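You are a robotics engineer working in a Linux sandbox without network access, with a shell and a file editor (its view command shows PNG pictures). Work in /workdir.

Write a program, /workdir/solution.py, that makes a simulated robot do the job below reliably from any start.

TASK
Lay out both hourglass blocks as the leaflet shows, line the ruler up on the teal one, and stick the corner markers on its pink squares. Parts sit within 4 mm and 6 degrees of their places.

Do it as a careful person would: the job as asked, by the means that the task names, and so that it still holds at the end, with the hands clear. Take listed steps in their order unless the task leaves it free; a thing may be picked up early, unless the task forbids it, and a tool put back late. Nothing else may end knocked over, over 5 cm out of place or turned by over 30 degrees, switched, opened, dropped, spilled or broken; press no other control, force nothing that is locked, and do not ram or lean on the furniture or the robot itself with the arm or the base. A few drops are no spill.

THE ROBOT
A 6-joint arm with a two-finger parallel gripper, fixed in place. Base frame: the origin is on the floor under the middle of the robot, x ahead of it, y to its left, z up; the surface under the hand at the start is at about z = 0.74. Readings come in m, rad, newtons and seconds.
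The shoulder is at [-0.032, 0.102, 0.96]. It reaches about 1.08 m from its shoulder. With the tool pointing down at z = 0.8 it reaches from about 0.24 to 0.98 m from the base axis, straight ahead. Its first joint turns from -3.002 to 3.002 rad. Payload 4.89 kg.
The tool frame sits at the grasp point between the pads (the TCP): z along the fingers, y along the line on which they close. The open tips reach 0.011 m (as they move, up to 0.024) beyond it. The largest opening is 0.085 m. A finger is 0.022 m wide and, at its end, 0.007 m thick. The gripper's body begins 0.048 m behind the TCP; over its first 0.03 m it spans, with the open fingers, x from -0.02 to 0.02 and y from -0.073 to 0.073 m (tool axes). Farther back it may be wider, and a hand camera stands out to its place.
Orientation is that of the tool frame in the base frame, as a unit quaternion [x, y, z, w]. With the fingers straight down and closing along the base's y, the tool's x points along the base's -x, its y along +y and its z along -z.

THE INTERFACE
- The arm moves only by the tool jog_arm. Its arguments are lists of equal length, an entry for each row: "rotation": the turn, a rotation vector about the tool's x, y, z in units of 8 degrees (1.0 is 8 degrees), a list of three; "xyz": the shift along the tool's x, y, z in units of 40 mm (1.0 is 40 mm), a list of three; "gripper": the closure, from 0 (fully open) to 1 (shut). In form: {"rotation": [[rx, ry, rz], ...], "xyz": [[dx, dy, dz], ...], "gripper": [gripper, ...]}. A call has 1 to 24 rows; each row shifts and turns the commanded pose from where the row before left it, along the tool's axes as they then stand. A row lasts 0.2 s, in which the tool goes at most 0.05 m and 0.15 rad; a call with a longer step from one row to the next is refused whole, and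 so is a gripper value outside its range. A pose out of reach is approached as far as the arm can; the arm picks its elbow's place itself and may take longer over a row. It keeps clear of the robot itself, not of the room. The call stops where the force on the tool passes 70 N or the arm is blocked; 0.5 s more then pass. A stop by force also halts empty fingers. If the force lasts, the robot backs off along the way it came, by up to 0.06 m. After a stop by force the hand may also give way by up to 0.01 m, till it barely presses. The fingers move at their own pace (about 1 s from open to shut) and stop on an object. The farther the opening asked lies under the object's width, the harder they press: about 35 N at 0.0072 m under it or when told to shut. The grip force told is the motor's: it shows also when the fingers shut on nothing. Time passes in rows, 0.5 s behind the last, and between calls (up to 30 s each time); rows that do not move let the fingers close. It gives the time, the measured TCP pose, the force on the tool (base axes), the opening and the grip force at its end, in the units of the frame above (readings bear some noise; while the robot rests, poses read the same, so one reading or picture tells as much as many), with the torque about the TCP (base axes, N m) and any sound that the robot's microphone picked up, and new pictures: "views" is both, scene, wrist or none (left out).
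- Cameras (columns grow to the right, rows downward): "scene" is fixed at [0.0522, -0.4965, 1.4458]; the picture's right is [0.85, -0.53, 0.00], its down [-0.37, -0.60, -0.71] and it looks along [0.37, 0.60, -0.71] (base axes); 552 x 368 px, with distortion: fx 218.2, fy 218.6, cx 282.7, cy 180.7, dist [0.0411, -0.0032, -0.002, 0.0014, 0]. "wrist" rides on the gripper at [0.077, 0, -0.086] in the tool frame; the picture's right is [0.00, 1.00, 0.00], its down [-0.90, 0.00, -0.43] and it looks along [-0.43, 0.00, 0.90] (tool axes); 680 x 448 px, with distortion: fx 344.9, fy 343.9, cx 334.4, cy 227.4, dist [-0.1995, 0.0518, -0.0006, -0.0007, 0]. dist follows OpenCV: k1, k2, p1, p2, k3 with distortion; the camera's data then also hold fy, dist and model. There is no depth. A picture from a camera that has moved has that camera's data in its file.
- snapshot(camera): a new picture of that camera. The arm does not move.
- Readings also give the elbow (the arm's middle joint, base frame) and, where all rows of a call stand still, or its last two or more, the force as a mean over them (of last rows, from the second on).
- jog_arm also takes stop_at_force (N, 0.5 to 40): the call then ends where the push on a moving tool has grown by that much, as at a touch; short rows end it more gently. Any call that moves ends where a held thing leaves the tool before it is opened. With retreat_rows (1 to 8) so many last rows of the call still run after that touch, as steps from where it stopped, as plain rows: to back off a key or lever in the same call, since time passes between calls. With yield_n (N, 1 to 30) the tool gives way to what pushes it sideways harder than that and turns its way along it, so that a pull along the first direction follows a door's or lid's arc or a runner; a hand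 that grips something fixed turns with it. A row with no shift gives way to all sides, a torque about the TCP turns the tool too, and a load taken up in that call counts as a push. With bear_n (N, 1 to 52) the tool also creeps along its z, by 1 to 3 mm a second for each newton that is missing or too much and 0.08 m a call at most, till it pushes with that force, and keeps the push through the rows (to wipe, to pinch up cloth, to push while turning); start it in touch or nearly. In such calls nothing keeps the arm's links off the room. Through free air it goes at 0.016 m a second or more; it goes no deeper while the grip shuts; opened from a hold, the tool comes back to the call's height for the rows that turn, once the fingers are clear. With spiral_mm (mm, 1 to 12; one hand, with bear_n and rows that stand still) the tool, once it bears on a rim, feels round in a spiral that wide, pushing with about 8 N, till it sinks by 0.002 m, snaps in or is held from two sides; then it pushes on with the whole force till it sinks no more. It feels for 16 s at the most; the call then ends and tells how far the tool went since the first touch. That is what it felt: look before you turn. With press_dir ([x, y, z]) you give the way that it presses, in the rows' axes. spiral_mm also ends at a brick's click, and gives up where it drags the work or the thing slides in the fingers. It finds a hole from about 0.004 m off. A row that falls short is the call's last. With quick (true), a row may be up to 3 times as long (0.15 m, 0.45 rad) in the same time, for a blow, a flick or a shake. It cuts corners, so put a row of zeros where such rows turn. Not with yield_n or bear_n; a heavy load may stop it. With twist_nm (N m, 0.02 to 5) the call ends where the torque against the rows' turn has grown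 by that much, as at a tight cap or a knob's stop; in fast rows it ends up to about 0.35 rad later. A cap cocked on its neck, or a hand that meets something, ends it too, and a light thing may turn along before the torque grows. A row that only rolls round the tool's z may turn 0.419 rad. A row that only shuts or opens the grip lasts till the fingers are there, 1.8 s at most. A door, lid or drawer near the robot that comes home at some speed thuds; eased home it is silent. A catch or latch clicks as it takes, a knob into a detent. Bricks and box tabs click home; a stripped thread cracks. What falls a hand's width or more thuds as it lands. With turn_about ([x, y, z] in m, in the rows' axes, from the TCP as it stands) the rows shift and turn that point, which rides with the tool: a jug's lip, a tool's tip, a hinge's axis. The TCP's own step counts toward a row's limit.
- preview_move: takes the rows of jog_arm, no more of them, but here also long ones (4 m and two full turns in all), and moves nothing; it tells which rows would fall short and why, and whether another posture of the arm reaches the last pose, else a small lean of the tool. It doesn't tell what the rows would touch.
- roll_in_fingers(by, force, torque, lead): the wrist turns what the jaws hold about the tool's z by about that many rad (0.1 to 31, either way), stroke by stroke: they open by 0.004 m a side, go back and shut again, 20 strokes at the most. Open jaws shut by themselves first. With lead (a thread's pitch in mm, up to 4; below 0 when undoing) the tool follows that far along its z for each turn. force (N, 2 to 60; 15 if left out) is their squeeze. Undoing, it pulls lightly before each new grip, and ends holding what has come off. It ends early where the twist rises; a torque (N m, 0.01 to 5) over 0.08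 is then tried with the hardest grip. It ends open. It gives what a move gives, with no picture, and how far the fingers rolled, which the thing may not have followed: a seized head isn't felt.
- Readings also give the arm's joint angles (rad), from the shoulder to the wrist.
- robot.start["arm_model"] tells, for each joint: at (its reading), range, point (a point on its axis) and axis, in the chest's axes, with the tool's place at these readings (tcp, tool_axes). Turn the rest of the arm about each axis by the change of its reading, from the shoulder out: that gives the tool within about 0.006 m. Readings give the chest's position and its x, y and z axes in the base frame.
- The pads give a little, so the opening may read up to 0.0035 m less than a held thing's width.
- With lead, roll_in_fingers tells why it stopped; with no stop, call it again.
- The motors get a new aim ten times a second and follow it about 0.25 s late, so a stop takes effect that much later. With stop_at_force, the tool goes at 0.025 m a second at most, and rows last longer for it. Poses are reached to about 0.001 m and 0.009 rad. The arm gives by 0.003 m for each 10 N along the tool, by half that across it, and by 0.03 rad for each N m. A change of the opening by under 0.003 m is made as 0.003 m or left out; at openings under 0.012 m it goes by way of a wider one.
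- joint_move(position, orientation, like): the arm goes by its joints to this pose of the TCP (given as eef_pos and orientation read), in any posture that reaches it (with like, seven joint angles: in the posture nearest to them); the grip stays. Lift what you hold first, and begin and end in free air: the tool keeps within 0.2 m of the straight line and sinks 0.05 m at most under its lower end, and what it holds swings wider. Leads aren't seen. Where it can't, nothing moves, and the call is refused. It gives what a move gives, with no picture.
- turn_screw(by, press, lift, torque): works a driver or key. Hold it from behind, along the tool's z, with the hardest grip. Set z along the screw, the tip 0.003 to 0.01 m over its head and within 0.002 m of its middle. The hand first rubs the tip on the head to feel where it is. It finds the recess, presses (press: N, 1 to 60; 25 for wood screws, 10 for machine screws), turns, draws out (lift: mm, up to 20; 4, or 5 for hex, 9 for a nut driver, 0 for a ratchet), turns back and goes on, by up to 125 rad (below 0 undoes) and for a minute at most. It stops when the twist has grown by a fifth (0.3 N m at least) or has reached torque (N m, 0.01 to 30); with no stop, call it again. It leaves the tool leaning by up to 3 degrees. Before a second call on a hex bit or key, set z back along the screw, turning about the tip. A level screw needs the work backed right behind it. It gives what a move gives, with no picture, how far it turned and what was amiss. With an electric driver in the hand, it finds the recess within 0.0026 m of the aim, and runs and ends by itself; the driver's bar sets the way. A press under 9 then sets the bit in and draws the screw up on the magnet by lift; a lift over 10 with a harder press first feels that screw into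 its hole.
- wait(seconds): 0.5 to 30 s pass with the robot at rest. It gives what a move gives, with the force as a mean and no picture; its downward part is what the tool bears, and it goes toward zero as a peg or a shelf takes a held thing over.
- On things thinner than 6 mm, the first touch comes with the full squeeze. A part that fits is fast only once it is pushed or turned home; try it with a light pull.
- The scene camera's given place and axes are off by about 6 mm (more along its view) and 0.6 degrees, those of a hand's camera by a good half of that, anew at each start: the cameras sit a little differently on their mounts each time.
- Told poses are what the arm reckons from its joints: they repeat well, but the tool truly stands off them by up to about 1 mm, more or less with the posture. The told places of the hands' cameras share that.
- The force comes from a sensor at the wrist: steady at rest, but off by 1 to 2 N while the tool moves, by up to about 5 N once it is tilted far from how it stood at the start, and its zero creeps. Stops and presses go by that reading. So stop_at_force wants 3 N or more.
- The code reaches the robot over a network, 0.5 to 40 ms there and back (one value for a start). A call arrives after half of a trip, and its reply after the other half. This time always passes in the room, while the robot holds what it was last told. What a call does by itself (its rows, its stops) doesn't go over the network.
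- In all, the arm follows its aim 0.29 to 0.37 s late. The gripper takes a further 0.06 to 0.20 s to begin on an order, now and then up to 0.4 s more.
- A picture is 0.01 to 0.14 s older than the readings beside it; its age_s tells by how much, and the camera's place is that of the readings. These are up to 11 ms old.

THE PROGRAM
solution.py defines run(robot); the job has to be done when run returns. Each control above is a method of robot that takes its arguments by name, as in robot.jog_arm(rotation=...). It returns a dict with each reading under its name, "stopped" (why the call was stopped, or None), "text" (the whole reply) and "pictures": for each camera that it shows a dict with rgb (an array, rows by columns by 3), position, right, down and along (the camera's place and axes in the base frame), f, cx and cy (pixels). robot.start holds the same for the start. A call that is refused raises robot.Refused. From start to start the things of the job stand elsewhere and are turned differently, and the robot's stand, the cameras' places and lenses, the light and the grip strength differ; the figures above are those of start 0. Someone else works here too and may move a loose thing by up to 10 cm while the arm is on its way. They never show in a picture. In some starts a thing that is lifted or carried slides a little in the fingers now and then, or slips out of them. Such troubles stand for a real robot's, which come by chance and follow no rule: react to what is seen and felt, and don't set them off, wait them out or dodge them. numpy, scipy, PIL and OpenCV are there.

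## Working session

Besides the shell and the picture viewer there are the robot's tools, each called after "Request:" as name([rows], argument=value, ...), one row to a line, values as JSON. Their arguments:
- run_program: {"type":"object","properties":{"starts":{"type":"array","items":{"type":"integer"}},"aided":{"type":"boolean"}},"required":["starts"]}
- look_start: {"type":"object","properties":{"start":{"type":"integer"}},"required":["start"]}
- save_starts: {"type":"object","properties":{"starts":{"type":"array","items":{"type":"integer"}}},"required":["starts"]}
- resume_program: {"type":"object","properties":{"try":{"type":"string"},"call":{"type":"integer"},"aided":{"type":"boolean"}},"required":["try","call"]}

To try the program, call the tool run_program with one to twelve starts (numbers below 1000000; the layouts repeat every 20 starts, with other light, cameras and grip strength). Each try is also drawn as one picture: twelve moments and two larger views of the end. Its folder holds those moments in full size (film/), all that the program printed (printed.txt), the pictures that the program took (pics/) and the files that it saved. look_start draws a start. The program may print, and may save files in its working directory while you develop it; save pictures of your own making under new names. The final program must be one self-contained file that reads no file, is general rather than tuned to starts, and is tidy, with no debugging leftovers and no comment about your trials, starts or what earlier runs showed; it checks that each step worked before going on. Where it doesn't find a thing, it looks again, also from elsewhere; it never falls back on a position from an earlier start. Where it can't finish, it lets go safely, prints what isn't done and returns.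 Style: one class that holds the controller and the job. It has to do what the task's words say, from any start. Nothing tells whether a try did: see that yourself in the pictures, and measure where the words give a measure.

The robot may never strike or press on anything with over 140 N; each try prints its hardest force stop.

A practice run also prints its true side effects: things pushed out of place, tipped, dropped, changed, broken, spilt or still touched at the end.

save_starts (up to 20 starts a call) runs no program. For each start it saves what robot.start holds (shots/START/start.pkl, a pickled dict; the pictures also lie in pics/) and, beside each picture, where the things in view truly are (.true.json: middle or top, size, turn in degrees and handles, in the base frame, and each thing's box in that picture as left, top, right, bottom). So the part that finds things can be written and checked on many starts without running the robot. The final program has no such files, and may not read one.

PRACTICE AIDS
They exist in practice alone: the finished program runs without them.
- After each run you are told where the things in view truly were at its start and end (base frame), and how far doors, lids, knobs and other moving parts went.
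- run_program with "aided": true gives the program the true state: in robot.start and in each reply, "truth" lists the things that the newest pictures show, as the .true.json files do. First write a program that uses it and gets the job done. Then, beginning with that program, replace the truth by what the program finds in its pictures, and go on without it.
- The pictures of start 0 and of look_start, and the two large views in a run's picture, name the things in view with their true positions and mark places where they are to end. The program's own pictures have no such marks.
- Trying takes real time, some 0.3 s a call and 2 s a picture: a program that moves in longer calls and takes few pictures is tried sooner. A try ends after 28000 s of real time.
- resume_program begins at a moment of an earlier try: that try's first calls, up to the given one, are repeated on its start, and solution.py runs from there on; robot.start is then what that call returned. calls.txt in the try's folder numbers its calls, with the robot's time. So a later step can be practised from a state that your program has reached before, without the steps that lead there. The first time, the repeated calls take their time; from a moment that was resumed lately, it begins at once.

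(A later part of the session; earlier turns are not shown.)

```bash
cd /workdir; cat src/c_vision.py
```

```text
    # ------------------------------------------------------------------ shapes

    @staticmethod
    def shape(lines, spacing):
        """Sample points along lines given as (from, to, kind, side).

        Kind is 0 for an edge, 1 for a bright line and -1 for a dark one. A line with a side shows
        only from that side.
        """
        rows = []
        for index, (start, end, kind, side) in enumerate(lines):
            start, end = np.array(start, float), np.array(end, float)
            length = np.linalg.norm(end - start)
            for share in np.linspace(0, 1, max(2, int(length / spacing)) + 4)[2:-2]:
                rows.append([*(start + share * (end - start)), *((end - start) / length), *side, kind, index])
        rows = np.array(rows)
        return SimpleNamespace(points=rows[:, :3], tangents=rows[:, 3:6], sides=rows[:, 6:9],
                               kinds=rows[:, 9], lines=rows[:, 10].astype(int))

    @staticmethod
    def ring(outline, z, kind=0, outside_only=False):
        """The lines round an anticlockwise outline."""
        return [((*a, z), (*b, z), kind, (b[1] - a[1], a[0] - b[0], 0) if outside_only else (0, 0, 0))
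                for a, b in zip(outline, np.roll(outline, -1, axis=0))]

    def kit_shapes(self):
        """What the cameras see of each thing. A part's first lines run round its top."""
        anywhere = (0, 0, 0)
        rim = self.ring(rectangle(-BOARD_HALF[0], -BOARD_HALF[1], *BOARD_HALF), 0)
        board = list(rim)
        for x, y in BLOCK_CENTRES:
            corners = at_height(square(BLOCK / 2, x, y), 0)
            board += [(corners[i], corners[j], 1, anywhere) for i, j in ((0, 1), (1, 2), (0, 2), (1, 3))]
        board += [((x * MM, -0.08, 0), (x * MM, 0.068, 0), 1, anywhere) for x in (-20.4, 132.0, 157.4)]
        board += [((-0.16, y * MM, 0), (0.16, y * MM, 0), 1, anywhere) for y in (-57.0, -82.4)]
        for fence in FENCES:
            for top, foot in zip(self.ring(rectangle(*fence), FENCE_HEIGHT, outside_only=True),
                                 self.ring(rectangle(*fence), 0, outside_only=True)):
                if np.linalg.norm(top[3]) > BLOCK / 2:
                    board += [foot, (*top[:3], -np.array(top[3]))]
        ruler = [line for x, y in PINK_SQUARES for line in self.ring(square(PINK_HALF, x, y), 0, -1)]
        for inches in range(1, 6):
            offset, end = inches * INCH - RULER_HALF, RULER_HALF if inches < 5 else INCH
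            ruler += [((offset, RULER_HALF if inches < 5 else 2 * INCH, 0), (offset, -end, 0), -1, anywhere),
                      ((-RULER_HALF if inches < 5 else -2 * INCH, -offset, 0), (end, -offset, 0), -1, anywhere)]
        ruler.append(((-RULER_HALF, RULER_HALF, 0), (0, 0, 0), -1, anywhere))

        def prism(outline, height):
            return self.ring(outline, height) + self.ring(outline, 0, outside_only=True)

        return {"rim": self.shape(rim, 6 * MM), "board": self.shape(board, 5 * MM),
                "patch": self.shape(prism(PATCH_CORNERS, THICKNESS["patch"]), 2.5 * MM),
                "marker": self.shape(prism(square(MARKER_HALF), THICKNESS["marker"]), 1.2 * MM),
                "ruler": self.shape(ruler, 3 * MM)}

    # ------------------------------------------------------------------ pictures

    def view_of(self, picture, on_hand=True):
        """A picture with its camera's data and a mask of what the hand hides."""
        axes = np.stack([picture["right"], picture["down"], picture["along"]], axis=1)
        told = twist(picture["position"], Rotation.from_matrix(axes).as_rotvec())
        rgb = np.asarray(picture["rgb"], np.float32)
        view = SimpleNamespace(
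            rgb=rgb, told=told, on_hand=on_hand, hand=self.hand(), field=self.edge_field(rgb),
            focal=np.array([picture["f"], picture.get("fy", picture["f"])]),
            centre=np.array([picture["cx"], picture["cy"]]), lens=picture.get("dist", np.zeros(5)),
            hidden=np.zeros(rgb.shape[:2], np.uint8))
        if on_hand:
            inner, tip = self.opening() / 2, tip_reach(self.opening())
            for side in (-1, 1):
                for half_x, near, far, back, front in ((0.013, -0.001, 0.010, 0.04, -0.001),
                                                       (0.015, 0.006, 0.02, 0.05, 0.012),
                                                       (0.021, -0.008, 0.035, 0.07, 0.037)):
                    outline = rectangle(-half_x, side * (inner + near), half_x, side * (inner + far))
                    self.hide(view, view.hidden, transform(view.hand, at_height(outline, back - tip, front - tip)))
            view.hidden[-16:] = 1
        return view

    def camera(self, view):
        return view.told @ self.mount if view.on_hand else view.told

    def project(self, view, points, camera=None):
        """The pixels at which points appear; far off the picture for points outside the lens's field."""
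        camera = self.camera(view) if camera is None else camera
        local = (points - camera[:3, 3]) @ camera[:3, :3]
        depth = np.maximum(local[..., 2], 1e-3)
        x, y = local[..., 0] / depth, local[..., 1] / depth
        k1, k2, p1, p2, k3 = view.lens
        r2 = np.minimum(x * x + y * y, 4.0)
        scale = 1 + r2 * (k1 + r2 * (k2 + r2 * k3))
        pixels = np.stack([x * scale + 2 * p1 * x * y + p2 * (r2 + 2 * x * x),
                           y * scale + p1 * (r2 + 2 * y * y) + 2 * p2 * x * y], axis=-1)
        return np.clip(pixels * view.focal + view.centre, -3000, 3000)

    def hide(self, view, mask, corners):
        """Marks in the mask what a convex body covers."""
        pairs = np.linspace(corners[:, None], corners[None], 5).reshape(-1, 3)
        cv2.fillConvexPoly(mask, cv2.convexHull(self.project(view, pairs).round().astype(np.int32)), 1)

    def behind(self, view, bodies):
        """The same view with what the bodies cover masked too."""
        masked = SimpleNamespace(**vars(view))
        masked.hidden = view.hidden.copy()
        for corners in bodies:
            self.hide(view, masked.hidden, corners)
        return masked

    @staticmethod
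    def sample(image, pixels, border=0):
        """An image's values at an array of pixels."""
        grid = pixels.reshape(len(pixels), -1, 2).astype(np.float32)
        values = cv2.remap(image, grid, None, cv2.INTER_LINEAR, borderValue=border)
        return values.reshape(pixels.shape[:-1] + image.shape[2:])

    def in_sight(self, view, pixels, margin=3):
        height, width = view.hidden.shape
        inside = np.all((pixels > margin) & (pixels < (width - 1 - margin, height - 1 - margin)), axis=-1)
        return inside & (self.sample(view.hidden, pixels) == 0)

    @staticmethod
    def edge_field(rgb):
        """Each pixel's edge direction, its angle doubled, at a length that saturates with contrast."""
        image = cv2.GaussianBlur(np.log(rgb + 20), (0, 0), 0.8)
        dx, dy = (cv2.Sobel(image, cv2.CV_32F, *order, scale=1 / 8) for order in ((1, 0), (0, 1)))
        xx, yy, xy = (dx * dx).sum(axis=2), (dy * dy).sum(axis=2), (dx * dy).sum(axis=2)
        field = np.dstack([yy - xx, -2 * xy]) / (xx + yy + 0.04 ** 2)[..., None]
        return cv2.GaussianBlur(field, (0, 0), 0.8)

    @staticmethod
    def doubled(directions):
        x, y = directions[:, 0], directions[:, 1]
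        return np.stack([x * x - y * y, 2 * x * y], axis=1).astype(np.float32)

    def drawn(self, view, shape, pose):
        """A shape's points in a picture: pixels, line directions and which of them can be seen."""
        points = transform(pose, shape.points)
        pixels = self.project(view, points)
        directions = self.project(view, transform(pose, shape.points + shape.tangents * MM)) - pixels
        directions /= np.linalg.norm(directions, axis=1, keepdims=True) + 1e-9
        facing = np.sum((shape.sides @ pose[:3, :3].T) * (self.camera(view)[:3, 3] - points), axis=1) >= 0
        return pixels, directions, facing & self.in_sight(view, pixels)

    def colour_at(self, view, points):
        """The typical colour at those of the points that can be seen; None if most are hidden."""
        pixels = self.project(view, points)
        seen = self.in_sight(view, pixels, 1)
        return np.median(self.sample(view.rgb, pixels[seen]), axis=0) + 3 if seen.mean() > 0.3 else None

    # ------------------------------------------------------------------ finding shapes

    def matches(self, view, shape, area, half_size, cell, yaws, count, least):
        """Level poses in the plane of `area` at which the shape's top lines lie on edges, best first."""
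        top = ~shape.sides.any(axis=1) | (shape.points[:, 2] == FENCE_HEIGHT)
        points, tangents = shape.points[top], shape.tangents[top]
        radius = int(np.linalg.norm(points[:, :2], axis=1).max() / cell) + 2
        cells = (np.array(half_size) / cell).astype(int)
        xs, ys = (np.arange(-n - radius, n + radius + 1) * cell for n in cells)
        plane = np.dstack([*np.meshgrid(xs, ys), np.full((len(ys), len(xs)), np.median(points[:, 2]))])
        pixels = self.project(view, transform(area, plane))
        pixel_size = np.linalg.norm(self.camera(view)[:3, 3] - area[:3, 3]) / view.focal[0]
        smooth = cv2.GaussianBlur(view.rgb, (0, 0), max(0.3, 0.4 * cell / pixel_size))
        seen = cv2.erode(self.in_sight(view, pixels, 1).astype(np.uint8), np.ones((5, 5), np.uint8))
        field = self.edge_field(self.sample(smooth, pixels)) * seen[..., None]
        best = np.full((2 * cells[1] + 1, 2 * cells[0] + 1), -1.0, np.float32)
        best_yaw = np.zeros_like(best)
        for yaw in yaws:
            spots = (transform(frame(yaw=yaw), points)[:, :2] / cell).round().astype(int) + radius
            stencil = np.zeros((2 * radius + 1, 2 * radius + 1, 2), np.float32)
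            np.add.at(stencil, (spots[:, 1], spots[:, 0]), self.doubled(transform(frame(yaw=yaw), tangents)))
            score = cv2.matchTemplate(field, stencil, cv2.TM_CCORR) / len(points)
            best_yaw[score > best] = yaw
            best = np.maximum(best, score)
        peaks = np.argwhere((best == cv2.dilate(best, np.ones((9, 9), np.uint8))) & (best > least))
        peaks = peaks[np.argsort(-best[tuple(peaks.T)])][:count]
        return [area @ frame(xs[col + radius], ys[row + radius], 0, best_yaw[row, col]) for row, col in peaks]

    def best_guess(self, view, shape, poses, radius):
        """That one of the poses, shifted level by up to `radius`, whose lines lie best on edges."""
        origin = poses[0][:3, 3]
        per_metre = (self.project(view, origin + np.eye(3)[:2] * MM) - self.project(view, origin)) / MM
        step = 1.5 / np.linalg.norm(per_metre[0])
        offsets = np.arange(-int(radius / step), int(radius / step) + 1) * step
        shifts = np.array(list(product(offsets, offsets)))
        best, best_score = poses[0], -np.inf
        for pose in poses:
            pixels, directions, seen = self.drawn(view, shape, pose)
            if seen.sum() > 10:
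                field = self.sample(view.field, pixels[seen][None] + (shifts @ per_metre)[:, None])
                scores = np.einsum("spc,pc->s", field, self.doubled(directions[seen])) / (seen.sum() + 10)
                if scores.max() > best_score:
                    best, best_score = frame(*shifts[scores.argmax()]) @ pose, scores.max()
        return best

    def trace(self, view, shape, pose, reach):
        """Looks across each line, `reach` pixels to both sides, for where the picture really has it."""
        pixels, directions, seen = self.drawn(view, shape, pose)
        index = np.flatnonzero(seen)
        if len(index) == 0:
            return None
        pixels, directions, kinds = pixels[index], directions[index], shape.kinds[index, None]
        normals = directions[:, ::-1] * (-1, 1)
        across = np.arange(-2 * reach - 7, 2 * reach + 8) / 2
        grid = (pixels[:, None, None] + across[None, :, None, None] * normals[:, None, None]
                + np.array([-1.5, 0, 1.5])[None, None, :, None] * directions[:, None, None])
        profile = cv2.GaussianBlur(self.sample(view.rgb, grid).mean(axis=2), (7, 1), 1.2)
        grey = profile.mean(axis=2)
        edge = np.linalg.norm(profile[:, 5:-3] - profile[:, 3:-5], axis=2) / np.sqrt(3)
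        ridge = (grey[:, 4:-4] - (grey[:, 8:] + grey[:, :-8]) / 2) * kinds
        response = np.where(kinds == 0, edge, ridge) / (grey.mean(axis=1, keepdims=True) + 20)
        left, middle, right = response[:, :-2], response[:, 1:-1], response[:, 2:]
        across = across[5:-5]
        appeal = np.where((middle >= left) & (middle > right) & (middle > 0), middle / (abs(middle) + 0.06), 0)
        pick = np.arange(len(index)), np.argmax(appeal * np.exp(-(across / reach) ** 2), axis=1)
        bend = np.minimum(left[pick] - 2 * middle[pick] + right[pick], -1e-6)
        offset = across[pick[1]] + np.clip(0.25 * (left[pick] - right[pick]) / bend, -0.5, 0.5)
        strength = np.where(appeal[pick] > 0, middle[pick], 0)
        return SimpleNamespace(view=view, index=index, normals=normals, offset=offset, strength=strength,
                               pixels=pixels + offset[:, None] * normals)

    def fit(self, views, shape, guess, spread, reaches=(4, 2, 2), mount_spread=None):
        """The pose at which the shape's lines lie best on those in the views.

        `spread` tells how far the pose may differ from the guess, along and about its own axes.
        With `mount_spread` the camera's mounting is fitted as well.
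        """
        spread = np.array([*spread, *(mount_spread or ())]) + 1e-9
        first_mount, values = self.mount, np.zeros(len(spread))

        def poses(values):
            change = values * spread
            mount = first_mount @ twist(change[6:9], change[9:]) if mount_spread else first_mount
            return guess @ twist(change[:3], change[3:6]), mount

        def misses(values, traces):
            pose, mount = poses(values)
            return np.concatenate([
                np.sum((self.project(t.view, transform(pose, shape.points[t.index]), t.view.told @ mount)
                        - t.pixels) * t.normals, axis=1) for t in traces])

        for reach in reaches:
            traces = [t for t in (self.trace(view, shape, poses(values)[0], reach) for view in views) if t]
            if not traces:
                break
            strength = np.concatenate([t.strength for t in traces])
            miss = misses(values, traces)
            slopes = np.stack([misses(values + step, traces) - miss for step in np.eye(len(values)) * 0.01], 1) * 100
            change = np.zeros(len(values))
            for scale in (reach / 2, reach / 3, reach / 4, reach / 4):
                weight = strength ** 2 / (strength ** 2 + 0.03 ** 2) / (1 + ((miss + slopes @ change) / scale) ** 2)
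                change = -np.linalg.solve(slopes.T * weight @ slopes + np.eye(len(values)),
                                          slopes.T * weight @ miss + values)
            values = values + change
            self.mount = poses(values)[1]
        return poses(values)[0]

    def support(self, view, shape, pose, kind=None):
        """The share of the shape's points that lie on a line in the picture.

        For a patch or marker it is the least share among its sides, each of which has to be in sight.
        """
        traced = self.trace(view, shape, pose, 2)
        if traced is None or len(traced.index) < 20:
            return 0.0
        good = (abs(traced.offset) < 1.2) & (traced.strength > 0.02)
        if kind not in ("patch", "marker"):
            return good.mean()
        lines, shares = len(OUTLINE[kind]), []
        for line in range(lines):
            # A top edge may not stand out from the side below it, whose foot then shows instead.
            options = [good[shape.lines[traced.index] == twin] for twin in (line, line + lines)]
            shares.append(max(option.sum() / max(len(option), 5) for option in options))
        return min(shares)

    def colour_of(self, view, kind, pose):
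        """The colour of a patch or marker, or "pink" for a ruler's squares; None if it is none of the kit's."""
        if kind == "ruler":
            colours = [self.colour_at(view, transform(pose, at_height(square(PINK_HALF / 2, x, y), 0)))
                       for x, y in PINK_SQUARES]
            pink = [c[0] > 1.12 * c[1] and c[2] > 0.92 * c[1] for c in colours if c is not None]
            return "pink" if sum(pink) >= 2 else None
        inside = self.colour_at(view, self.scaled_outline(kind, pose, 0.3, 0.65))
        if inside is None:
            return None
        green, blue = np.log(inside[1] / inside[0]), np.log(inside[2] / inside[1])
        if kind == "patch" and green > 0.3 and blue < 0.2:
            return "teal"
        if kind == "patch" and blue > 0.36:
            return "navy"
        return "white" if abs(green) < 0.2 and abs(blue) < 0.27 and inside[2] > 80 else None

    @staticmethod
    def scaled_outline(kind, pose, *scales):
        """Points on a part's top outline, shrunk or grown about its middle."""
        outline = OUTLINE[kind]
        middle = outline.mean(axis=0)
        rim = np.linspace(outline, np.roll(outline, -1, axis=0), 8, endpoint=False).reshape(-1, 2) - middle
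        return transform(pose, at_height(np.vstack([middle + rim * scale for scale in scales]), THICKNESS[kind]))

    def stands_out(self, view, kind, pose):
        """Whether a part's top is even and unlike what is round it, which printed outlines and letters are not."""
        tones = []
        for scales in ((0.3, 0.6), (1.5 if kind == "patch" else 2.0,)):
            pixels = self.project(view, self.scaled_outline(kind, pose, *scales))
            pixels = pixels[self.in_sight(view, pixels, 1)]
            if len(pixels) < 6:
                return False
            tones.append(np.log(self.sample(view.rgb, pixels) + 20))
        inside, outside = (np.linalg.norm(tone - np.median(tones[0], axis=0), axis=1) for tone in tones)
        return np.mean(outside > 0.15) > 0.6 and np.percentile(inside, 75) < 0.6 * np.median(outside)

    def is_there(self, view, part, pose):
        """Whether the picture shows the part at this pose."""
        return (self.support(view, self.shapes[part.kind], pose, part.kind) > 0.5
                and self.colour_of(view, part.kind, pose) == part.colour)

    def refine(self, views, kind, guess, radius, turn, tilt):
        """A part's pose, looked for up to `radius`, `turn` and `tilt` away from a guess."""
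        shape = self.shapes[kind]
        grain = {"patch": 3, "marker": 7.5, "ruler": 1.5}[kind] * DEG
        tilts = [(0.0, 0.0, 0.0)] + [(angle * np.cos(way), angle * np.sin(way), 0.0)
                                     for angle in np.array([0.5, 1.0] if tilt else []) * tilt
                                     for way in np.arange(0, 360, 30) * DEG]
        middle = twist(UP * THICKNESS[kind] / 2)
        poses = [guess @ middle @ twist(turn=lean) @ frame(yaw=yaw) @ np.linalg.inv(middle)
                 for yaw in np.arange(-int(turn / grain), int(turn / grain) + 1) * grain for lean in tilts]
        pose = self.best_guess(views[0], shape, poses, radius)
        spread = (0.005, 0.005, 0.004 if tilt else 0.001, tilt / 4 + 0.005, tilt / 4 + 0.005, 0.1)
        return self.fit(views, shape, pose, spread, (4, 3, 2, 2))

    def parts_in(self, view, kind, area, half_size):
        """The parts of a kind that lie in a level area, the clearest first."""
        shape, found = self.shapes[kind], []
        cell, yaws, least = {"patch": (2 * MM, np.arange(0, 360, 5), 0.3),
                             "marker": (1.5 * MM, np.arange(0, 90, 10), 0.25),
                             "ruler": (2 * MM, np.arange(0, 360, 2), 0.1)}[kind]
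        for guess in self.matches(view, shape, area, half_size, cell, yaws * DEG, 40, least):
            if self.colour_of(view, kind, guess) is None or any(distance(guess, p.pose) < 15 * MM for p in found):
                continue
            pose = self.fit([view], shape, guess, (0.005, 0.005, 0.004, 0.1, 0.1, 0.1), (6, 4, 2, 2))
            part = SimpleNamespace(kind=kind, colour=self.colour_of(view, kind, pose), pose=pose, step=None,
                                   misses=0, support=self.support(view, shape, pose, kind))
            if part.colour and part.support > 0.5 and (kind == "ruler" or self.stands_out(view, kind, pose)):
                found.append(part)
        return sorted(found, key=lambda part: -part.support)[:1 if kind == "ruler" else None]
```

```bash
cd /workdir; cat src/d_world.py
```

```text
    # ------------------------------------------------------------------ the board

    def board_guesses(self):
        """Where the scene camera sees something dark of the board's size, with its front toward the robot."""
        view = self.view_of(self.robot.start["pictures"]["scene"], on_hand=False)
        area = frame(0.55, 0.0, DESK_HEIGHT + MAT_THICKNESS + BOARD_THICKNESS)
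        rim = np.linspace(rectangle(-1, -1, 1, 1), np.roll(rectangle(-1, -1, 1, 1), -1, axis=0), 8)
        rim = rim.reshape(-1, 2) * BOARD_HALF
        guesses = []
        for pose in self.matches(view, self.shapes["rim"], area, (0.4, 0.7), 5 * MM,
                                 np.arange(0, 180, 3) * DEG, 12, 0.25):
            inside, outside = (self.colour_at(view, transform(pose, at_height(rim * scale, 0))) for scale in (0.7, 1.3))
            if inside is not None and outside is not None and inside[0] < 0.7 * outside[0]:
                facing_away = pose[:2, 1] @ (pose[:2, 3] - self.base_axis) < 0
                guesses.append(pose @ frame(yaw=np.pi * facing_away))
        return guesses[:3]

    def board_in(self, view, area, half_size, yaws, height_spread=0.0):
        """The board's pose in a picture, or None."""
        shape, best, best_support = self.shapes["board"], None, 0.55
        for guess in self.matches(view, shape, area, half_size, 3 * MM, yaws, 4, 0.08):
            pose = self.fit([view], shape, guess, (0.01, 0.01, height_spread, 0, 0, 0.05), (8, 6, 4, 2, 2))
            support = self.support(view, shape, pose)
            if support > best_support and self.drawn(view, shape, pose)[2].sum() > 100:
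                best, best_support = pose, support
        return best

    def find_board(self):
        """Looks where the scene camera points to, and failing that round the front of the robot."""
        height = DESK_HEIGHT + MAT_THICKNESS + BOARD_THICKNESS
        sweep = [frame(*self.base_axis, height, bearing) @ frame(x=reach, yaw=-np.pi / 2)
                 for reach in (0.55, 0.7) for bearing in np.array([0, 30, 60, -30]) * DEG]
        for guess in self.board_guesses() + sweep:
            pose = self.looking_at(guess[:3, 3], yaw_of(guess) + np.pi / 2, 0.46)
            if abs(self.wrist_turn(pose)) < WRIST_LIMIT and self.reachable(pose):
                self.travel(pose, pose[2, 3])
                view = self.look()
                self.board = self.board_in(view, guess, (0.25, 0.2), np.arange(0, 360, 2) * DEG, 0.01)
                if self.board is not None:
                    return view
        return None

    def calibrate(self, first_view):
        """Learns how the hand's camera really sits from views of the board; tells whether they agree."""
        views, shape = [first_view], self.shapes["board"]
        for yaw, pitch, roll, gap in ((0, -15, 0, 0.26), (0, 10, 20, 0.24), (80, 10, 0, 0.24),
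                                      (-80, 10, 0, 0.24), (0, 10, -20, 0.24)):
            pose = self.looking_at(self.board[:3, 3], yaw_of(self.board) + (90 + yaw) * DEG, gap,
                                   pitch * DEG, roll * DEG)
            if self.clear_of_leaflet(pose) and self.move(pose):
                views.append(self.look())
        self.mount = np.eye(4)
        pose = self.fit(views, shape, self.board, (0.01, 0.01, 0.01, 0.002, 0.002, 0.05), (14, 10, 6, 4, 2, 2),
                        mount_spread=(0.004, 0.004, 0.006, 0.01, 0.01, 0.01))
        self.board = levelled(pose)
        if len(views) > 3 and min(self.support(view, shape, pose) for view in views) > 0.65:
            return True
        self.mount = np.eye(4)
        return False

    def track_board(self, view):
        """Updates the board's pose, and that of what lies on it, from a picture; tells whether it shows there."""
        shape = self.shapes["board"]
        held = [self.body(self.held.kind, view.hand @ self.held.in_hand, 4 * MM)] if self.held else []
        uncovered = self.behind(view, held + [self.body(p.kind, p.pose, 4 * MM) for p in self.parts])
        pose = self.fit([uncovered], shape, self.board, (0.01, 0.01, 0, 0, 0, 0.05), (6, 4, 2, 2))
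        if self.support(uncovered, shape, pose) < 0.65 or self.drawn(uncovered, shape, pose)[2].sum() < 60:
            pose = self.board_in(self.behind(view, held), self.board, (0.13, 0.13), np.arange(-45, 46, 1.5) * DEG)
            if pose is None:
                return False
        for part in self.parts:
            if part.step:
                part.pose = pose @ between(self.board, part.pose)
        self.board = pose
        return True

    def find_board_again(self):
        """Looks for the board from higher up, after it has gone from the close view."""
        for across, along in ((0, -0.03), (0, -0.15), (-0.15, -0.05), (0.15, -0.05)):
            place = transform(self.board, (across, along, 0))
            if self.track_board(self.look_at(place, yaw_of(self.mat) + np.pi / 2, 0.38)):
                return True
        return False

    # ------------------------------------------------------------------ the parts

    @staticmethod
    def body(kind, pose, margin=0.0):
        """The corners of a part, grown sideways by a margin."""
        outline = (OUTLINE[kind][:, None] + square(margin)).reshape(-1, 2)
        return transform(pose, at_height(outline, 0, THICKNESS[kind]))

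    def obstacles(self, but=None):
        """The corners of everything on the desk that a finger could land on."""
        fixed = [transform(self.mat, at_height(rectangle(*MAT), 0)),
                 transform(self.board, at_height(rectangle(-BOARD_HALF[0], -BOARD_HALF[1], *BOARD_HALF), 0))]
        fixed += [transform(self.board, at_height(rectangle(*fence), FENCE_HEIGHT)) for fence in FENCES]
        knobs = [transform(p.pose, at_height(square(13 * MM, *KNOB), KNOB_TOP))
                 for p in self.parts if p.kind == "ruler" and p is not but]
        return fixed + knobs + [self.body(p.kind, p.pose) for p in self.parts if p is not but]

    def is_free(self, corners, but=None):
        """Whether a body stays above everything that it overlaps."""
        return not any(other[:, 2].max() > corners[:, 2].min() + 0.5 * MM and overlap(corners, other)
                       for other in self.obstacles(but))

    def settled(self, kind, pose):
        """The pose made exactly level if it is nearly so at the height of a surface that parts lie on."""
        surfaces = self.board[2, 3] + np.array([-BOARD_THICKNESS - MAT_THICKNESS, -BOARD_THICKNESS, 0,
                                                THICKNESS["patch"], THICKNESS["patch"] + THICKNESS["ruler"]])
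        nearest = surfaces[np.argmin(abs(surfaces - pose[2, 3]))]
        if tilt_of(pose) < {"patch": 3, "marker": 9, "ruler": 1.5}[kind] * DEG and abs(nearest - pose[2, 3]) < 2 * MM:
            top = transform(pose, UP * THICKNESS[kind] * (kind != "ruler"))
            return frame(top[0], top[1], nearest, yaw_of(pose))
        return pose

    def note(self, sightings):
        """Takes sighted parts into the list of loose ones, unless they are laid already or on the leaflet."""
        for seen in sightings:
            x, y = between(self.mat, seen.pose)[:2, 3]
            twins = [p for p in self.parts if p.kind == seen.kind and p.colour == seen.colour
                     and (p.kind == "ruler" or distance(p.pose, seen.pose) < 18 * MM)]
            if abs(x) < 0.27 and y > 0.15:
                continue
            if not twins:
                self.parts.append(seen)
            elif twins[0].step is None and seen.support > twins[0].support - 0.1:
                twins[0].pose, twins[0].support = seen.pose, seen.support

    def forget(self, part):
        self.parts = [other for other in self.parts if other is not part]

    def scan(self, place, gap):
        """Looks at a place on the desk and notes the parts round it."""
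        view = self.look_at(transform(self.mat, (*place, 0)), yaw_of(self.mat) + np.pi / 2, gap)
        for kind in THICKNESS:
            self.note(self.parts_in(view, kind, self.mat @ frame(*place), (0.58 * gap, 0.5 * gap)))

    def survey(self, wanted=None):
        """Looks the desk over for loose parts; then again, more widely, till the wanted step has one."""
        self.parts = [part for part in self.parts if part.step]
        for across in (0.0, 0.3, -0.32):
            self.scan((across, -0.07), 0.47)
        further = [(0.0, 0.0), (-0.25, 0.03), (-0.25, -0.16), (-0.48, -0.14), (-0.48, 0.08), (0.0, -0.17),
                   (0.25, -0.16), (0.42, -0.14), (0.42, 0.08), (0.25, 0.03)]
        for place in further:
            if wanted is None or self.spares(wanted):
                return
            self.scan(place, 0.3)

    def spares(self, step):
        return [p for p in self.parts if p.step is None and (p.kind, p.colour) == (step.kind, step.colour)]

    def free_spot(self, part):
        """The nearest level place on the mat that has room for a part and for the fingers round it."""
        cell = 5 * MM
        xs, ys = np.arange(MAT[0], MAT[2], cell), np.arange(MAT[1], MAT[3], cell)
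        free = np.zeros((len(ys), len(xs)), np.uint8)
        free[1:-1, 1:-1] = 1
        for corners in self.obstacles(but=part)[1:]:
            cells = (transform(np.linalg.inv(self.mat), corners)[:, :2] - MAT[:2]) / cell
            cv2.fillConvexPoly(free, cv2.convexHull(cells.round().astype(np.int32)), 0)
        places = transform(self.mat, np.dstack([*np.meshgrid(xs, ys), np.zeros(free.shape)]))
        reach = np.linalg.norm(places[..., :2] - self.base_axis, axis=2)
        room = cv2.distanceTransform(free, cv2.DIST_L2, 5) * cell * ((reach > 0.34) & (reach < 0.88))
        needed = {"patch": 0.065, "marker": 0.04, "ruler": 0.11}[part.kind]
        merit = np.minimum(room, needed) - 0.01 * np.linalg.norm(places - part.pose[:3, 3], axis=2)
        return places[np.unravel_index(np.argmax(merit), merit.shape)]
```

```bash
cd /workdir; cat src/e_hand.py src/f_job.py trace_dev.py
```

```text
    # ------------------------------------------------------------------ picking

    @staticmethod
    def fingertips(hand, width, gap):
        """For each finger, the corners of the space that its tip sweeps between a grip and `gap` wider."""
        return [transform(hand, at_height(rectangle(-FINGER_HALF_WIDTH, side * width / 2, FINGER_HALF_WIDTH,
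                                                    side * (width / 2 + gap + FINGER_THICKNESS)), -tip_reach(width)))
                for side in (-1, 1)]

    def grip_on(self, part, turn, lean):
        """The hand's pose for gripping a part, turned on it and leaning about the closing line."""
        width = GRIP_WIDTH[part.kind]
        spot = (*KNOB, 12 * MM) if part.kind == "ruler" else (0, 0, 1.8 * MM)
        grip = part.pose @ frame(*spot, turn) @ twist(turn=(0, lean, 0)) @ twist(UP * tip_reach(width))
        ground = self.body(part.kind, part.pose)[:, 2].min()
        shortfall = ground + 1.0 * MM - np.vstack(self.fingertips(grip, width, 0))[:, 2].min()
        return grip @ twist(UP * np.clip(shortfall / grip[2, 2], 0, 3 * MM))

    def release_pose(self, kind, goal, in_hand):
        """The hand's pose that puts a held part at a goal; a marker goes whichever way round suits the wrist."""
        poses = [goal @ frame(yaw=turn * np.pi / 2) @ np.linalg.inv(in_hand) for turn in range(4 if kind == "marker" else 1)]
        return min(poses, key=lambda pose: abs(self.wrist_turn(pose)))

    def can_release(self, pose):
        return abs(self.wrist_turn(pose)) < WRIST_LIMIT and self.clear_of_leaflet(pose)

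    def grip_choices(self, part, goal):
        """The ways to grip a part for which the fingers and the wrist have room, the best first."""
        count = {"patch": 2, "marker": 4, "ruler": 8}[part.kind]
        leans = (0, -15 * DEG) if part.kind == "ruler" else (0,)
        choices = []
        for index, lean in product(range(count), leans):
            turn = index * 2 * np.pi / count
            grip = self.grip_on(part, turn, lean)
            gaps = [gap for gap in np.array([8, 5, 3]) * MM
                    if all(self.is_free(tip, part) or tilt_of(part.pose) > 3 * DEG and self.clear_of_parts(tip, part)
                           for tip in self.fingertips(grip, GRIP_WIDTH[part.kind], gap))]
            if not gaps or abs(self.wrist_turn(grip)) > WRIST_LIMIT or not self.clear_of_leaflet(grip):
                continue
            release = self.release_pose(part.kind, goal, between(grip, part.pose))
            cost = (self.wrist_turn(grip) ** 2 + self.wrist_turn(release) ** 2) / 5 + 20 * (not self.can_release(release))
            cost += (8 * MM - gaps[0]) / (3 * MM) + 10 * abs(lean) + 6 * abs(grip[2, 1])
            choices.append(SimpleNamespace(turn=turn, lean=lean, gap=gaps[0], cost=cost))
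        return sorted(choices, key=lambda choice: choice.cost)

    def clear_of_parts(self, corners, but):
        return not any(overlap(corners, self.body(p.kind, p.pose)) for p in self.parts if p is not but)

    def sight(self, part):
        """Looks at a part from above and updates its pose; the picture, or None if the part has gone."""
        place = transform(part.pose, (*KNOB, 0) if part.kind == "ruler" else (0, 0, 0))
        gap = {"patch": 0.2, "marker": 0.17, "ruler": 0.24}[part.kind]
        view = self.look_at(place, self.arm_heading(place), gap)
        pose = self.refine([view], part.kind, levelled(part.pose), 12 * MM, 15 * DEG, self.likely_tilt(part))
        if not self.is_there(view, part, pose):
            self.forget(part)
            self.note(self.parts_in(view, part.kind, levelled(part.pose), (0.13, 0.13)))
            return None
        part.pose = pose
        return view

    @staticmethod
    def likely_tilt(part):
        return {"patch": 14, "marker": 32, "ruler": 5}[part.kind] * DEG

    def pick(self, part, goal):
        """Picks a part up in a way that suits its goal; tells whether it is in the hand."""
        kind, width = part.kind, GRIP_WIDTH[part.kind]
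        self.asked_opening = min(FULL_OPENING, width + 16 * MM)
        views = [self.sight(part)]
        if views[0] is None:
            return False
        part.misses += 1
        choice = None
        for _ in range(3):
            choices = self.grip_choices(part, goal)
            choices = choices[(part.misses - 1) // 2 % max(1, len(choices)):] + choices
            if choice and any((c.turn, c.lean) == (choice.turn, choice.lean) for c in choices[:2]):
                choice = next(c for c in choices if (c.turn, c.lean) == (choice.turn, choice.lean))
                break
            choice = next((c for c in choices if self.reachable(self.grip_on(part, c.turn, c.lean))), None)
            if choice is None:
                self.make_room(part)
                return False
            self.travel(self.grip_on(part, choice.turn, choice.lean) @ frame(z=24 * MM), self.travel_height())
            views.append(self.look())
            pose = self.fit(views, self.shapes[kind], part.pose, (0.005, 0.005, 0.006, 0.15, 0.15, 0.1), (10, 6, 4, 2, 2))
            if not all(self.is_there(view, part, pose) for view in (views[0], views[-1])):
                return False
            part.pose = self.settled(kind, pose)
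        grip = self.grip_on(part, choice.turn, choice.lean)
        self.asked_opening = width + 2 * choice.gap
        self.move_exactly(grip @ frame(z=(KNOB_TOP - 8 * MM) if kind == "ruler" else 10 * MM), 0.01)
        self.move(grip, 3 * MM, stop_at_force=5)
        if between(grip, self.hand())[2, 3] < 2.5 * MM:
            self.set_opening(width - 5 * MM)
            if abs(self.opening() - width) < 3 * MM:
                self.forget(part)
                self.held, part.step, part.in_hand = part, None, between(self.hand(), part.pose)
                self.move(frame(z=0.035) @ self.aim, 0.01)
                return self.still_held()
            self.set_opening(width + 2 * choice.gap)
        self.move(self.aim @ frame(z=0.03), 0.015)
        return False

    def still_held(self):
        """Whether the fingers still press on the part; it counts as lost if they don't."""
        if self.held and self.opening() < self.asked_opening + 1.5 * MM:
            self.held = None
        return self.held is not None

    def see_held(self, view):
        """Updates how the part sits in the fingers; tells whether the picture shows it there."""
        part, shape = self.held, self.shapes[self.held.kind]
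        spread = (0.004, 0.002, 0.002, 0.02, 0.08, 0.05 if part.kind == "ruler" else 0.02)
        if part.kind == "marker":
            part.in_hand = part.in_hand @ frame(yaw=wrap(yaw_of(part.in_hand), np.pi / 2) - yaw_of(part.in_hand))
        expected = view.hand @ part.in_hand
        pose = self.fit([view], shape, expected, spread, (6, 4, 2, 2))
        if self.support(view, shape, pose, part.kind) < 0.75:
            grip = twist(-UP * tip_reach(GRIP_WIDTH[part.kind]))
            slid = [view.hand @ grip @ twist(UP * drop, (0, pitch, 0)) @ frame(yaw=yaw) @ between(grip, part.in_hand)
                    for drop in (0, -3 * MM) for pitch in np.arange(-24, 25, 4) * DEG
                    for yaw in (np.arange(-15, 16, 1.5) * DEG if part.kind == "ruler" else (0,))]
            other = self.fit([view], shape, self.best_guess(view, shape, slid, 12 * MM), spread)
            pose = max(pose, other, key=lambda p: self.support(view, shape, p, part.kind))
        if self.support(view, shape, pose, part.kind) < 0.4:
            return False
        part.in_hand = between(view.hand, pose)
        return True

    # ------------------------------------------------------------------ putting down

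    def hover(self, goal):
        """Carries the held part to a little above a goal; tells whether it is still held."""
        pose = frame(z=0.024) @ self.release_pose(self.held.kind, goal, self.held.in_hand)
        self.travel(pose, self.travel_height())
        return self.still_held()

    def put_down(self, goal):
        """Lowers the held part till it touches, lets go and draws the hand back."""
        part = self.held
        release = self.release_pose(part.kind, goal, part.in_hand)
        self.move_exactly(frame(z=5 * MM) @ release, 0.01)
        if part.kind == "marker" and goal[2, 3] > self.board[2, 3] + THICKNESS["patch"]:
            self.move(frame(z=0.3 * MM) @ release, 1.5 * MM)
        else:
            self.move(frame(z=-2 * MM) @ release, 1.5 * MM, stop_at_force=3)
        if self.still_held():
            landed = self.hand() @ part.in_hand
            part.pose = frame(landed[0, 3], landed[1, 3], goal[2, 3], yaw_of(landed))
            self.parts.append(part)
            self.held = None
        self.set_opening(GRIP_WIDTH[part.kind] + 5 * MM)
        self.move(frame(z=0.03) @ self.aim, 0.01)

    def set_aside(self, goal_yaw):
        """Puts the held part on a free spot of the mat, turned toward a yaw as far as the wrist allows."""
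        part = self.held
        part.pose = self.hand() @ part.in_hand
        spot = self.free_spot(part)
        goals = [frame(*spot, goal_yaw + turn) for turn in np.array([0, 30, -30, 60, -60, 90, -90, 135, -135, 180]) * DEG]
        goal = next((g for g in goals if self.can_release(self.release_pose(part.kind, g, part.in_hand))), goals[0])
        if self.hover(goal):
            self.put_down(goal)

    def slide(self, part, shift):
        """Slides a part by a level shift, with the shut fingers pressing lightly on its top."""
        spot = (*KNOB, KNOB_TOP) if part.kind == "ruler" else (*OUTLINE[part.kind].mean(axis=0), THICKNESS[part.kind])
        top = transform(part.pose, spot)
        press = frame(*(top + UP * tip_reach(0)), self.arm_heading(top))
        self.asked_opening = 0.0
        self.travel(frame(z=0.012) @ press, self.travel_height())
        self.move(frame(z=-3 * MM) @ press, 2 * MM, stop_at_force=3)
        if self.state["stopped"] and abs(between(press, self.hand())[2, 3]) < 3 * MM:
            start = self.hand()
            for rests in (3, 1, 1):
                left = shift - (self.hand()[:2, 3] - start[:2, 3])
                if np.linalg.norm(left) < 0.5 * MM:
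                    break
                goal = frame(*left) @ self.aim
                self.follow([self.aim] * rests + self.route(self.aim, goal, 2 * MM), bear_n=4)
                self.aim[2, 3] = self.hand()[2, 3]
            part.pose = frame(*(self.hand()[:2, 3] - start[:2, 3])) @ part.pose
        self.move(frame(z=0.02) @ self.aim, 0.01)

    def make_room(self, part):
        """Slides a part that can't be gripped where it lies to the nearest place where it can."""
        start, step = part.pose, part.step
        shifts = [reach * np.array([np.cos(way), np.sin(way)])
                  for reach in (0.014, 0.026, 0.04) for way in yaw_of(self.board) + np.arange(0, 360, 22.5) * DEG]
        for shift in shifts:
            part.pose = frame(*shift) @ start
            on_the_way = [self.body(part.kind, frame(*shift * share, 1 * MM) @ start) for share in (0.3, 0.6, 1.0)]
            choices = self.grip_choices(part, part.pose) if all(self.is_free(b, part) for b in on_the_way) else []
            if choices and self.reachable(self.grip_on(part, choices[0].turn, choices[0].lean)):
                part.pose = start
                self.slide(part, shift)
                return
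        part.pose = start

    # ------------------------------------------------------------------ the job

    @staticmethod
    def leaflet_steps():
        """Every part's place in the board's frame, in the leaflet's order."""
        def step(name, kind, colour, block, place, aside=(0.0, 0.0)):
            return SimpleNamespace(name=name, kind=kind, colour=colour, block=block, place=place,
                                   aside=np.array(aside), tries=0, trims=0)

        steps = [step(f"the {colour} {side} patch of block {block + 1}", "patch", colour, block,
                      frame(*BLOCK_CENTRES[block], yaw=turn) @ frame(y=PATCH_FROM_CENTRE), aside)
                 for block, colours in enumerate(BLOCK_COLOURS) for colour, (side, turn, aside) in zip(colours, SIDES)]
        overhang = RULER_HALF - BLOCK / 2
        ruler = frame(*BLOCK_CENTRES[1]) @ frame(overhang, -overhang, THICKNESS["patch"])
        steps.append(step("the ruler", "ruler", "pink", 1, ruler))
        return steps + [step(f"corner marker {number + 1}", "marker", "white", 1, frame(x, y, THICKNESS["ruler"]))
                        for number, (x, y) in enumerate(PINK_SQUARES)]

    def part_of(self, step):
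        return next((part for part in self.parts if part.step is step), None)

    def goal_of(self, step):
        """Where a step's part belongs now. A marker's place rides on the ruler."""
        if step.kind != "marker":
            return self.board @ step.place
        ruler_step = next(other for other in self.steps if other.kind == "ruler")
        ruler = self.part_of(ruler_step)
        return (ruler.pose if ruler else self.goal_of(ruler_step)) @ step.place

    def is_within(self, step, limits):
        part = self.part_of(step)
        if part is None:
            return False
        error = between(self.goal_of(step), part.pose)
        turn = wrap(yaw_of(error), np.pi / 2 if step.kind == "marker" else 2 * np.pi)
        return np.linalg.norm(error[:3, 3]) < limits[0] and abs(turn) < limits[1] and tilt_of(error) < limits[1]

    def is_done(self, step):
        return self.is_within(step, GOOD if step.trims < 3 else ALLOWED)

    def inspect(self, block):
        """Looks at a block from above and measures the board and all that has been laid there."""
        def view_block():
            place = transform(self.board, (*BLOCK_CENTRES[block], 0))
            return self.look_at(place, yaw_of(self.board) + np.pi / 2, 0.21)

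        before, view = self.board, view_block()
        if not self.track_board(view) or distance(before, self.board) > 0.015:
            if distance(before, self.board) == 0 and not self.find_board_again():
                return
            view = view_block()
            self.track_board(view)
        for step in self.steps:
            part = self.part_of(step)
            if part and step.block == block:
                self.measure(view, part)

    def measure(self, view, part):
        """Updates a laid part's pose from a picture, and forgets the part if it isn't there."""
        shape = self.shapes[part.kind]
        above = [self.body(p.kind, p.pose, 2 * MM) for p in self.parts if p.kind == "marker" and p is not part]
        above += [transform(p.pose, at_height(square(14 * MM, *KNOB), 0, KNOB_TOP)) for p in self.parts if p.kind == "ruler"]
        view = self.behind(view, above)
        pose = self.fit([view], shape, levelled(part.pose), (0.003, 0.003, 0, 0, 0, 0.05))
        if self.support(view, shape, pose, part.kind) < 0.7:
            other = self.refine([view], part.kind, levelled(part.pose), 12 * MM, 12 * DEG, 0)
            pose = max(pose, other, key=lambda p: self.support(view, shape, p, part.kind))
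        if self.support(view, shape, pose, part.kind) > 0.35:
            part.pose = pose
        else:
            self.forget(part)

    def bring(self, step, part):
        """Takes a part to its step's place, or for a patch to just beside it."""
        if not self.pick(part, self.goal_of(step)):
            return
        for _ in range(4):
            goal = self.landing(step)
            if not self.can_release(self.release_pose(part.kind, goal, part.in_hand)):
                break
            if not self.hover(goal):
                return
            view = self.look()
            if not self.see_held(view):
                break
            if not self.track_board(view) and not self.find_board_again():
                break
            if not self.still_held():
                return
            if distance(goal, self.landing(step)) < 8 * MM:
                self.put_down(self.landing(step))
                part.step, part.misses = step, 0
                return
        self.set_aside(yaw_of(self.goal_of(step)))

    def landing(self, step):
        """Where the held part is set down: as near its place as leaves room for the fingers."""
        goal = self.goal_of(step)
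        for share in (1.0, 1.2, 1.4):
            landing = frame(*(self.board[:2, :2] @ step.aside * share)) @ goal
            release = self.release_pose(step.kind, landing, self.held.in_hand)
            if all(self.is_free(tip) for tip in self.fingertips(release, GRIP_WIDTH[step.kind], 3.5 * MM)):
                break
        return landing

    def work_on(self, step):
        """One go at bringing a step nearer to done."""
        part, goal = self.part_of(step), self.goal_of(step)
        if part is None:
            if not self.spares(step):
                self.survey(step)
            if not self.spares(step):
                step.tries += 3
                return
            part = min(self.spares(step), key=lambda p: p.misses * 5 + distance(p.pose, goal) * 5
                       + min((c.cost for c in self.grip_choices(p, goal)), default=30))
            self.bring(step, part)
        elif step.kind == "patch" and self.is_within(step, (0.045, 4 * DEG)):
            step.trims += distance(part.pose, goal) < 5 * MM
            self.slide(part, goal[:2, 3] - part.pose[:2, 3])
        else:
            step.trims += 1
            self.bring(step, part)
        if self.part_of(step):
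            self.inspect(step.block)

    def do_steps(self):
        """Works on the first step that isn't done, till a last look at both blocks finds none."""
        checked = False
        while True:
            step = next((step for step in self.steps if not self.is_done(step)), None)
            if step is None and checked or step is not None and step.tries >= 14:
                return
            checked = step is None
            if checked:
                for block in range(len(BLOCK_CENTRES)):
                    self.inspect(block)
            else:
                step.tries += 1
                self.work_on(step)

    def get_ready(self):
        """Finds the board, calibrates the hand's camera on it and lists the loose parts."""
        for _ in range(3):
            view = self.find_board()
            if view is None:
                continue
            self.mat = self.board @ frame(z=-BOARD_THICKNESS)
            if self.calibrate(view):
                self.mat = self.board @ frame(z=-BOARD_THICKNESS)
                self.survey()
                return True
        return False

    def withdraw(self):
        """Puts down whatever is still held and takes the open hand up and away from the work."""
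        if self.still_held():
            self.set_aside(yaw_of(self.hand() @ self.held.in_hand))
        self.asked_opening = FULL_OPENING
        if self.mat is not None:
            self.travel(self.mat @ frame(0, -0.08, 0.25, np.pi / 2), self.mat[2, 3] + 0.15)

    def run(self):
        try:
            if self.get_ready():
                self.do_steps()
            else:
                print("The layout board wasn't found.")
        except self.robot.Refused as refusal:
            print(f"The robot refused a move: {refusal}")
            self.aim = self.hand()
        self.withdraw()
        left = [step.name for step in self.steps if not self.is_within(step, ALLOWED)]
        print("Not done: " + ", ".join(left) + "." if left else "All parts are in their places.")


def run(robot):
    HourglassJob(robot).run()
# ---- development tracing (not part of the final program)
import pickle as _pk, time as _t, functools as _f
np.set_printoptions(suppress=True,precision=1,linewidth=170)
def _p(p): return '(%.1f %.1f %.1f y%.1f t%.1f)'%(*(p[:3,3]*1000),yaw_of(p)/DEG,tilt_of(p)/DEG)
_V=[]; _L={'truth':None,'n':0}
class _Robot:
    def __init__(s,r): s.r=r; s.start=r.start; s.Refused=r.Refused
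    def __getattr__(s,k):
        f=getattr(s.r,k)
        def g(**kw):
            o=f(**kw); _L['n']+=1
            if o.get('truth') and k=='snapshot': _L['truth']=o['truth']
            if k=='snapshot': _V.append((_L['n'],_L['job'].state,o['pictures'],_L['job'].mount.copy(),o.get('truth')))
            if o.get('stopped') and 'changed by as much' not in o['stopped']: print('   STOPPED',_L['n'],o['stopped'][:150],o.get('ft_force'))
            for l in o['text'].split('\n'):
                if 'sound' in l or 'hear' in l or 'click' in l or 'thud' in l: print('   SOUND',_L['n'],l[:150])
            if k=='preview_move' and 'would fall short' in o['text']: print('   short',o['text'][17:130])
            return o
        return g
def _wrap(name,say):
    f=getattr(HourglassJob,name)
    def g(self,*a,**k):
        r=f(self,*a,**k); t=say(self,r,*a)
        if t: print('%4.0f #%d %s %s'%(self.state['time'],_L['n'],name,t))
        return r
    setattr(HourglassJob,name,g)
def _err(s,st):
    p=s.part_of(st); e=between(s.goal_of(st),p.pose); d=between(s.board,p.pose)[:2,3]-between(s.board,s.goal_of(st))[:2,3]
    return '%d:%.1f,%.1f,%.1f'%([i for i,x in enumerate(s.steps) if x is st][0],*(d*1000),wrap(yaw_of(e),np.pi/2 if st.kind=='marker' else 2*np.pi)/DEG)
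_wrap('find_board',lambda s,r:_p(s.board) if r is not None else 'NONE')
_wrap('calibrate',lambda s,r,v:'%s %s mount %s'%(r,_p(s.board),s.mount[:3,3]*1000))
_wrap('survey',lambda s,r,*a:' '.join('%s-%s'%(p.colour[0],p.kind[0])+str((between(s.mat,p.pose)[:2,3]*1000).round().astype(int).tolist()) for p in s.parts if not p.step))
_wrap('sight',lambda s,r,p:'%s %s %s'%(p.colour,p.kind,_p(p.pose) if r is not None else 'GONE'))
_wrap('pick',lambda s,r,p,g:'%s %s w %.1f'%(r or 'FAILED',_p(p.pose),s.opening()*1000)+(' in hand '+_p(p.in_hand) if r else ''))
_wrap('see_held',lambda s,r,v:'%s %s sup %.2f'%(r or 'FAILED',_p(s.held.in_hand),s.support(v,s.shapes[s.held.kind],v.hand@s.held.in_hand,s.held.kind)))
_wrap('hover',lambda s,r,g:None if r else 'LOST')
_wrap('find_board_again',lambda s,r:'AGAIN %s'%r)
_wrap('board_in',lambda s,r,*a:('BOARD SEARCH '+(_p(r) if r is not None else 'none')) if s.mat is not None else None)
_wrap('set_aside',lambda s,r,*a:'ASIDE')
_wrap('make_room',lambda s,r,*a:'ROOM')
_wrap('put_down',lambda s,r,g:'dz %.1f'%((s.aim[2,3]-0.03+s.parts[-1].in_hand[2,3]-g[2,3])*1000) if hasattr(s.parts[-1],'in_hand') else 'lost')
_wrap('slide',lambda s,r,p,sh:'%s'%(sh*1000))
_wrap('measure',lambda s,r,v,p:None if any(q is p for q in s.parts) else 'MISSING '+p.step.name)
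_wrap('inspect',lambda s,r,b:' '.join(_err(s,st) for st in s.steps if st.block==b and s.part_of(st))+' B'+_p(s.board))
def run(robot):
    j=HourglassJob(_Robot(robot)); _L['job']=j; t0=_t.process_time()
    try: j.run()
    finally:
        print('cpu %.0f s, pictures %d'%(_t.process_time()-t0,len(_V)))
        for n,st,pics,m,tr in _V: pics['wrist']['rgb']=cv2.imencode('.png',pics['wrist']['rgb'])[1]
        _pk.dump([(n,{k:v for k,v in st.items() if k!='pictures'},pics,m,tr) for n,st,pics,m,tr in _V],open('views.pkl','wb'))
```

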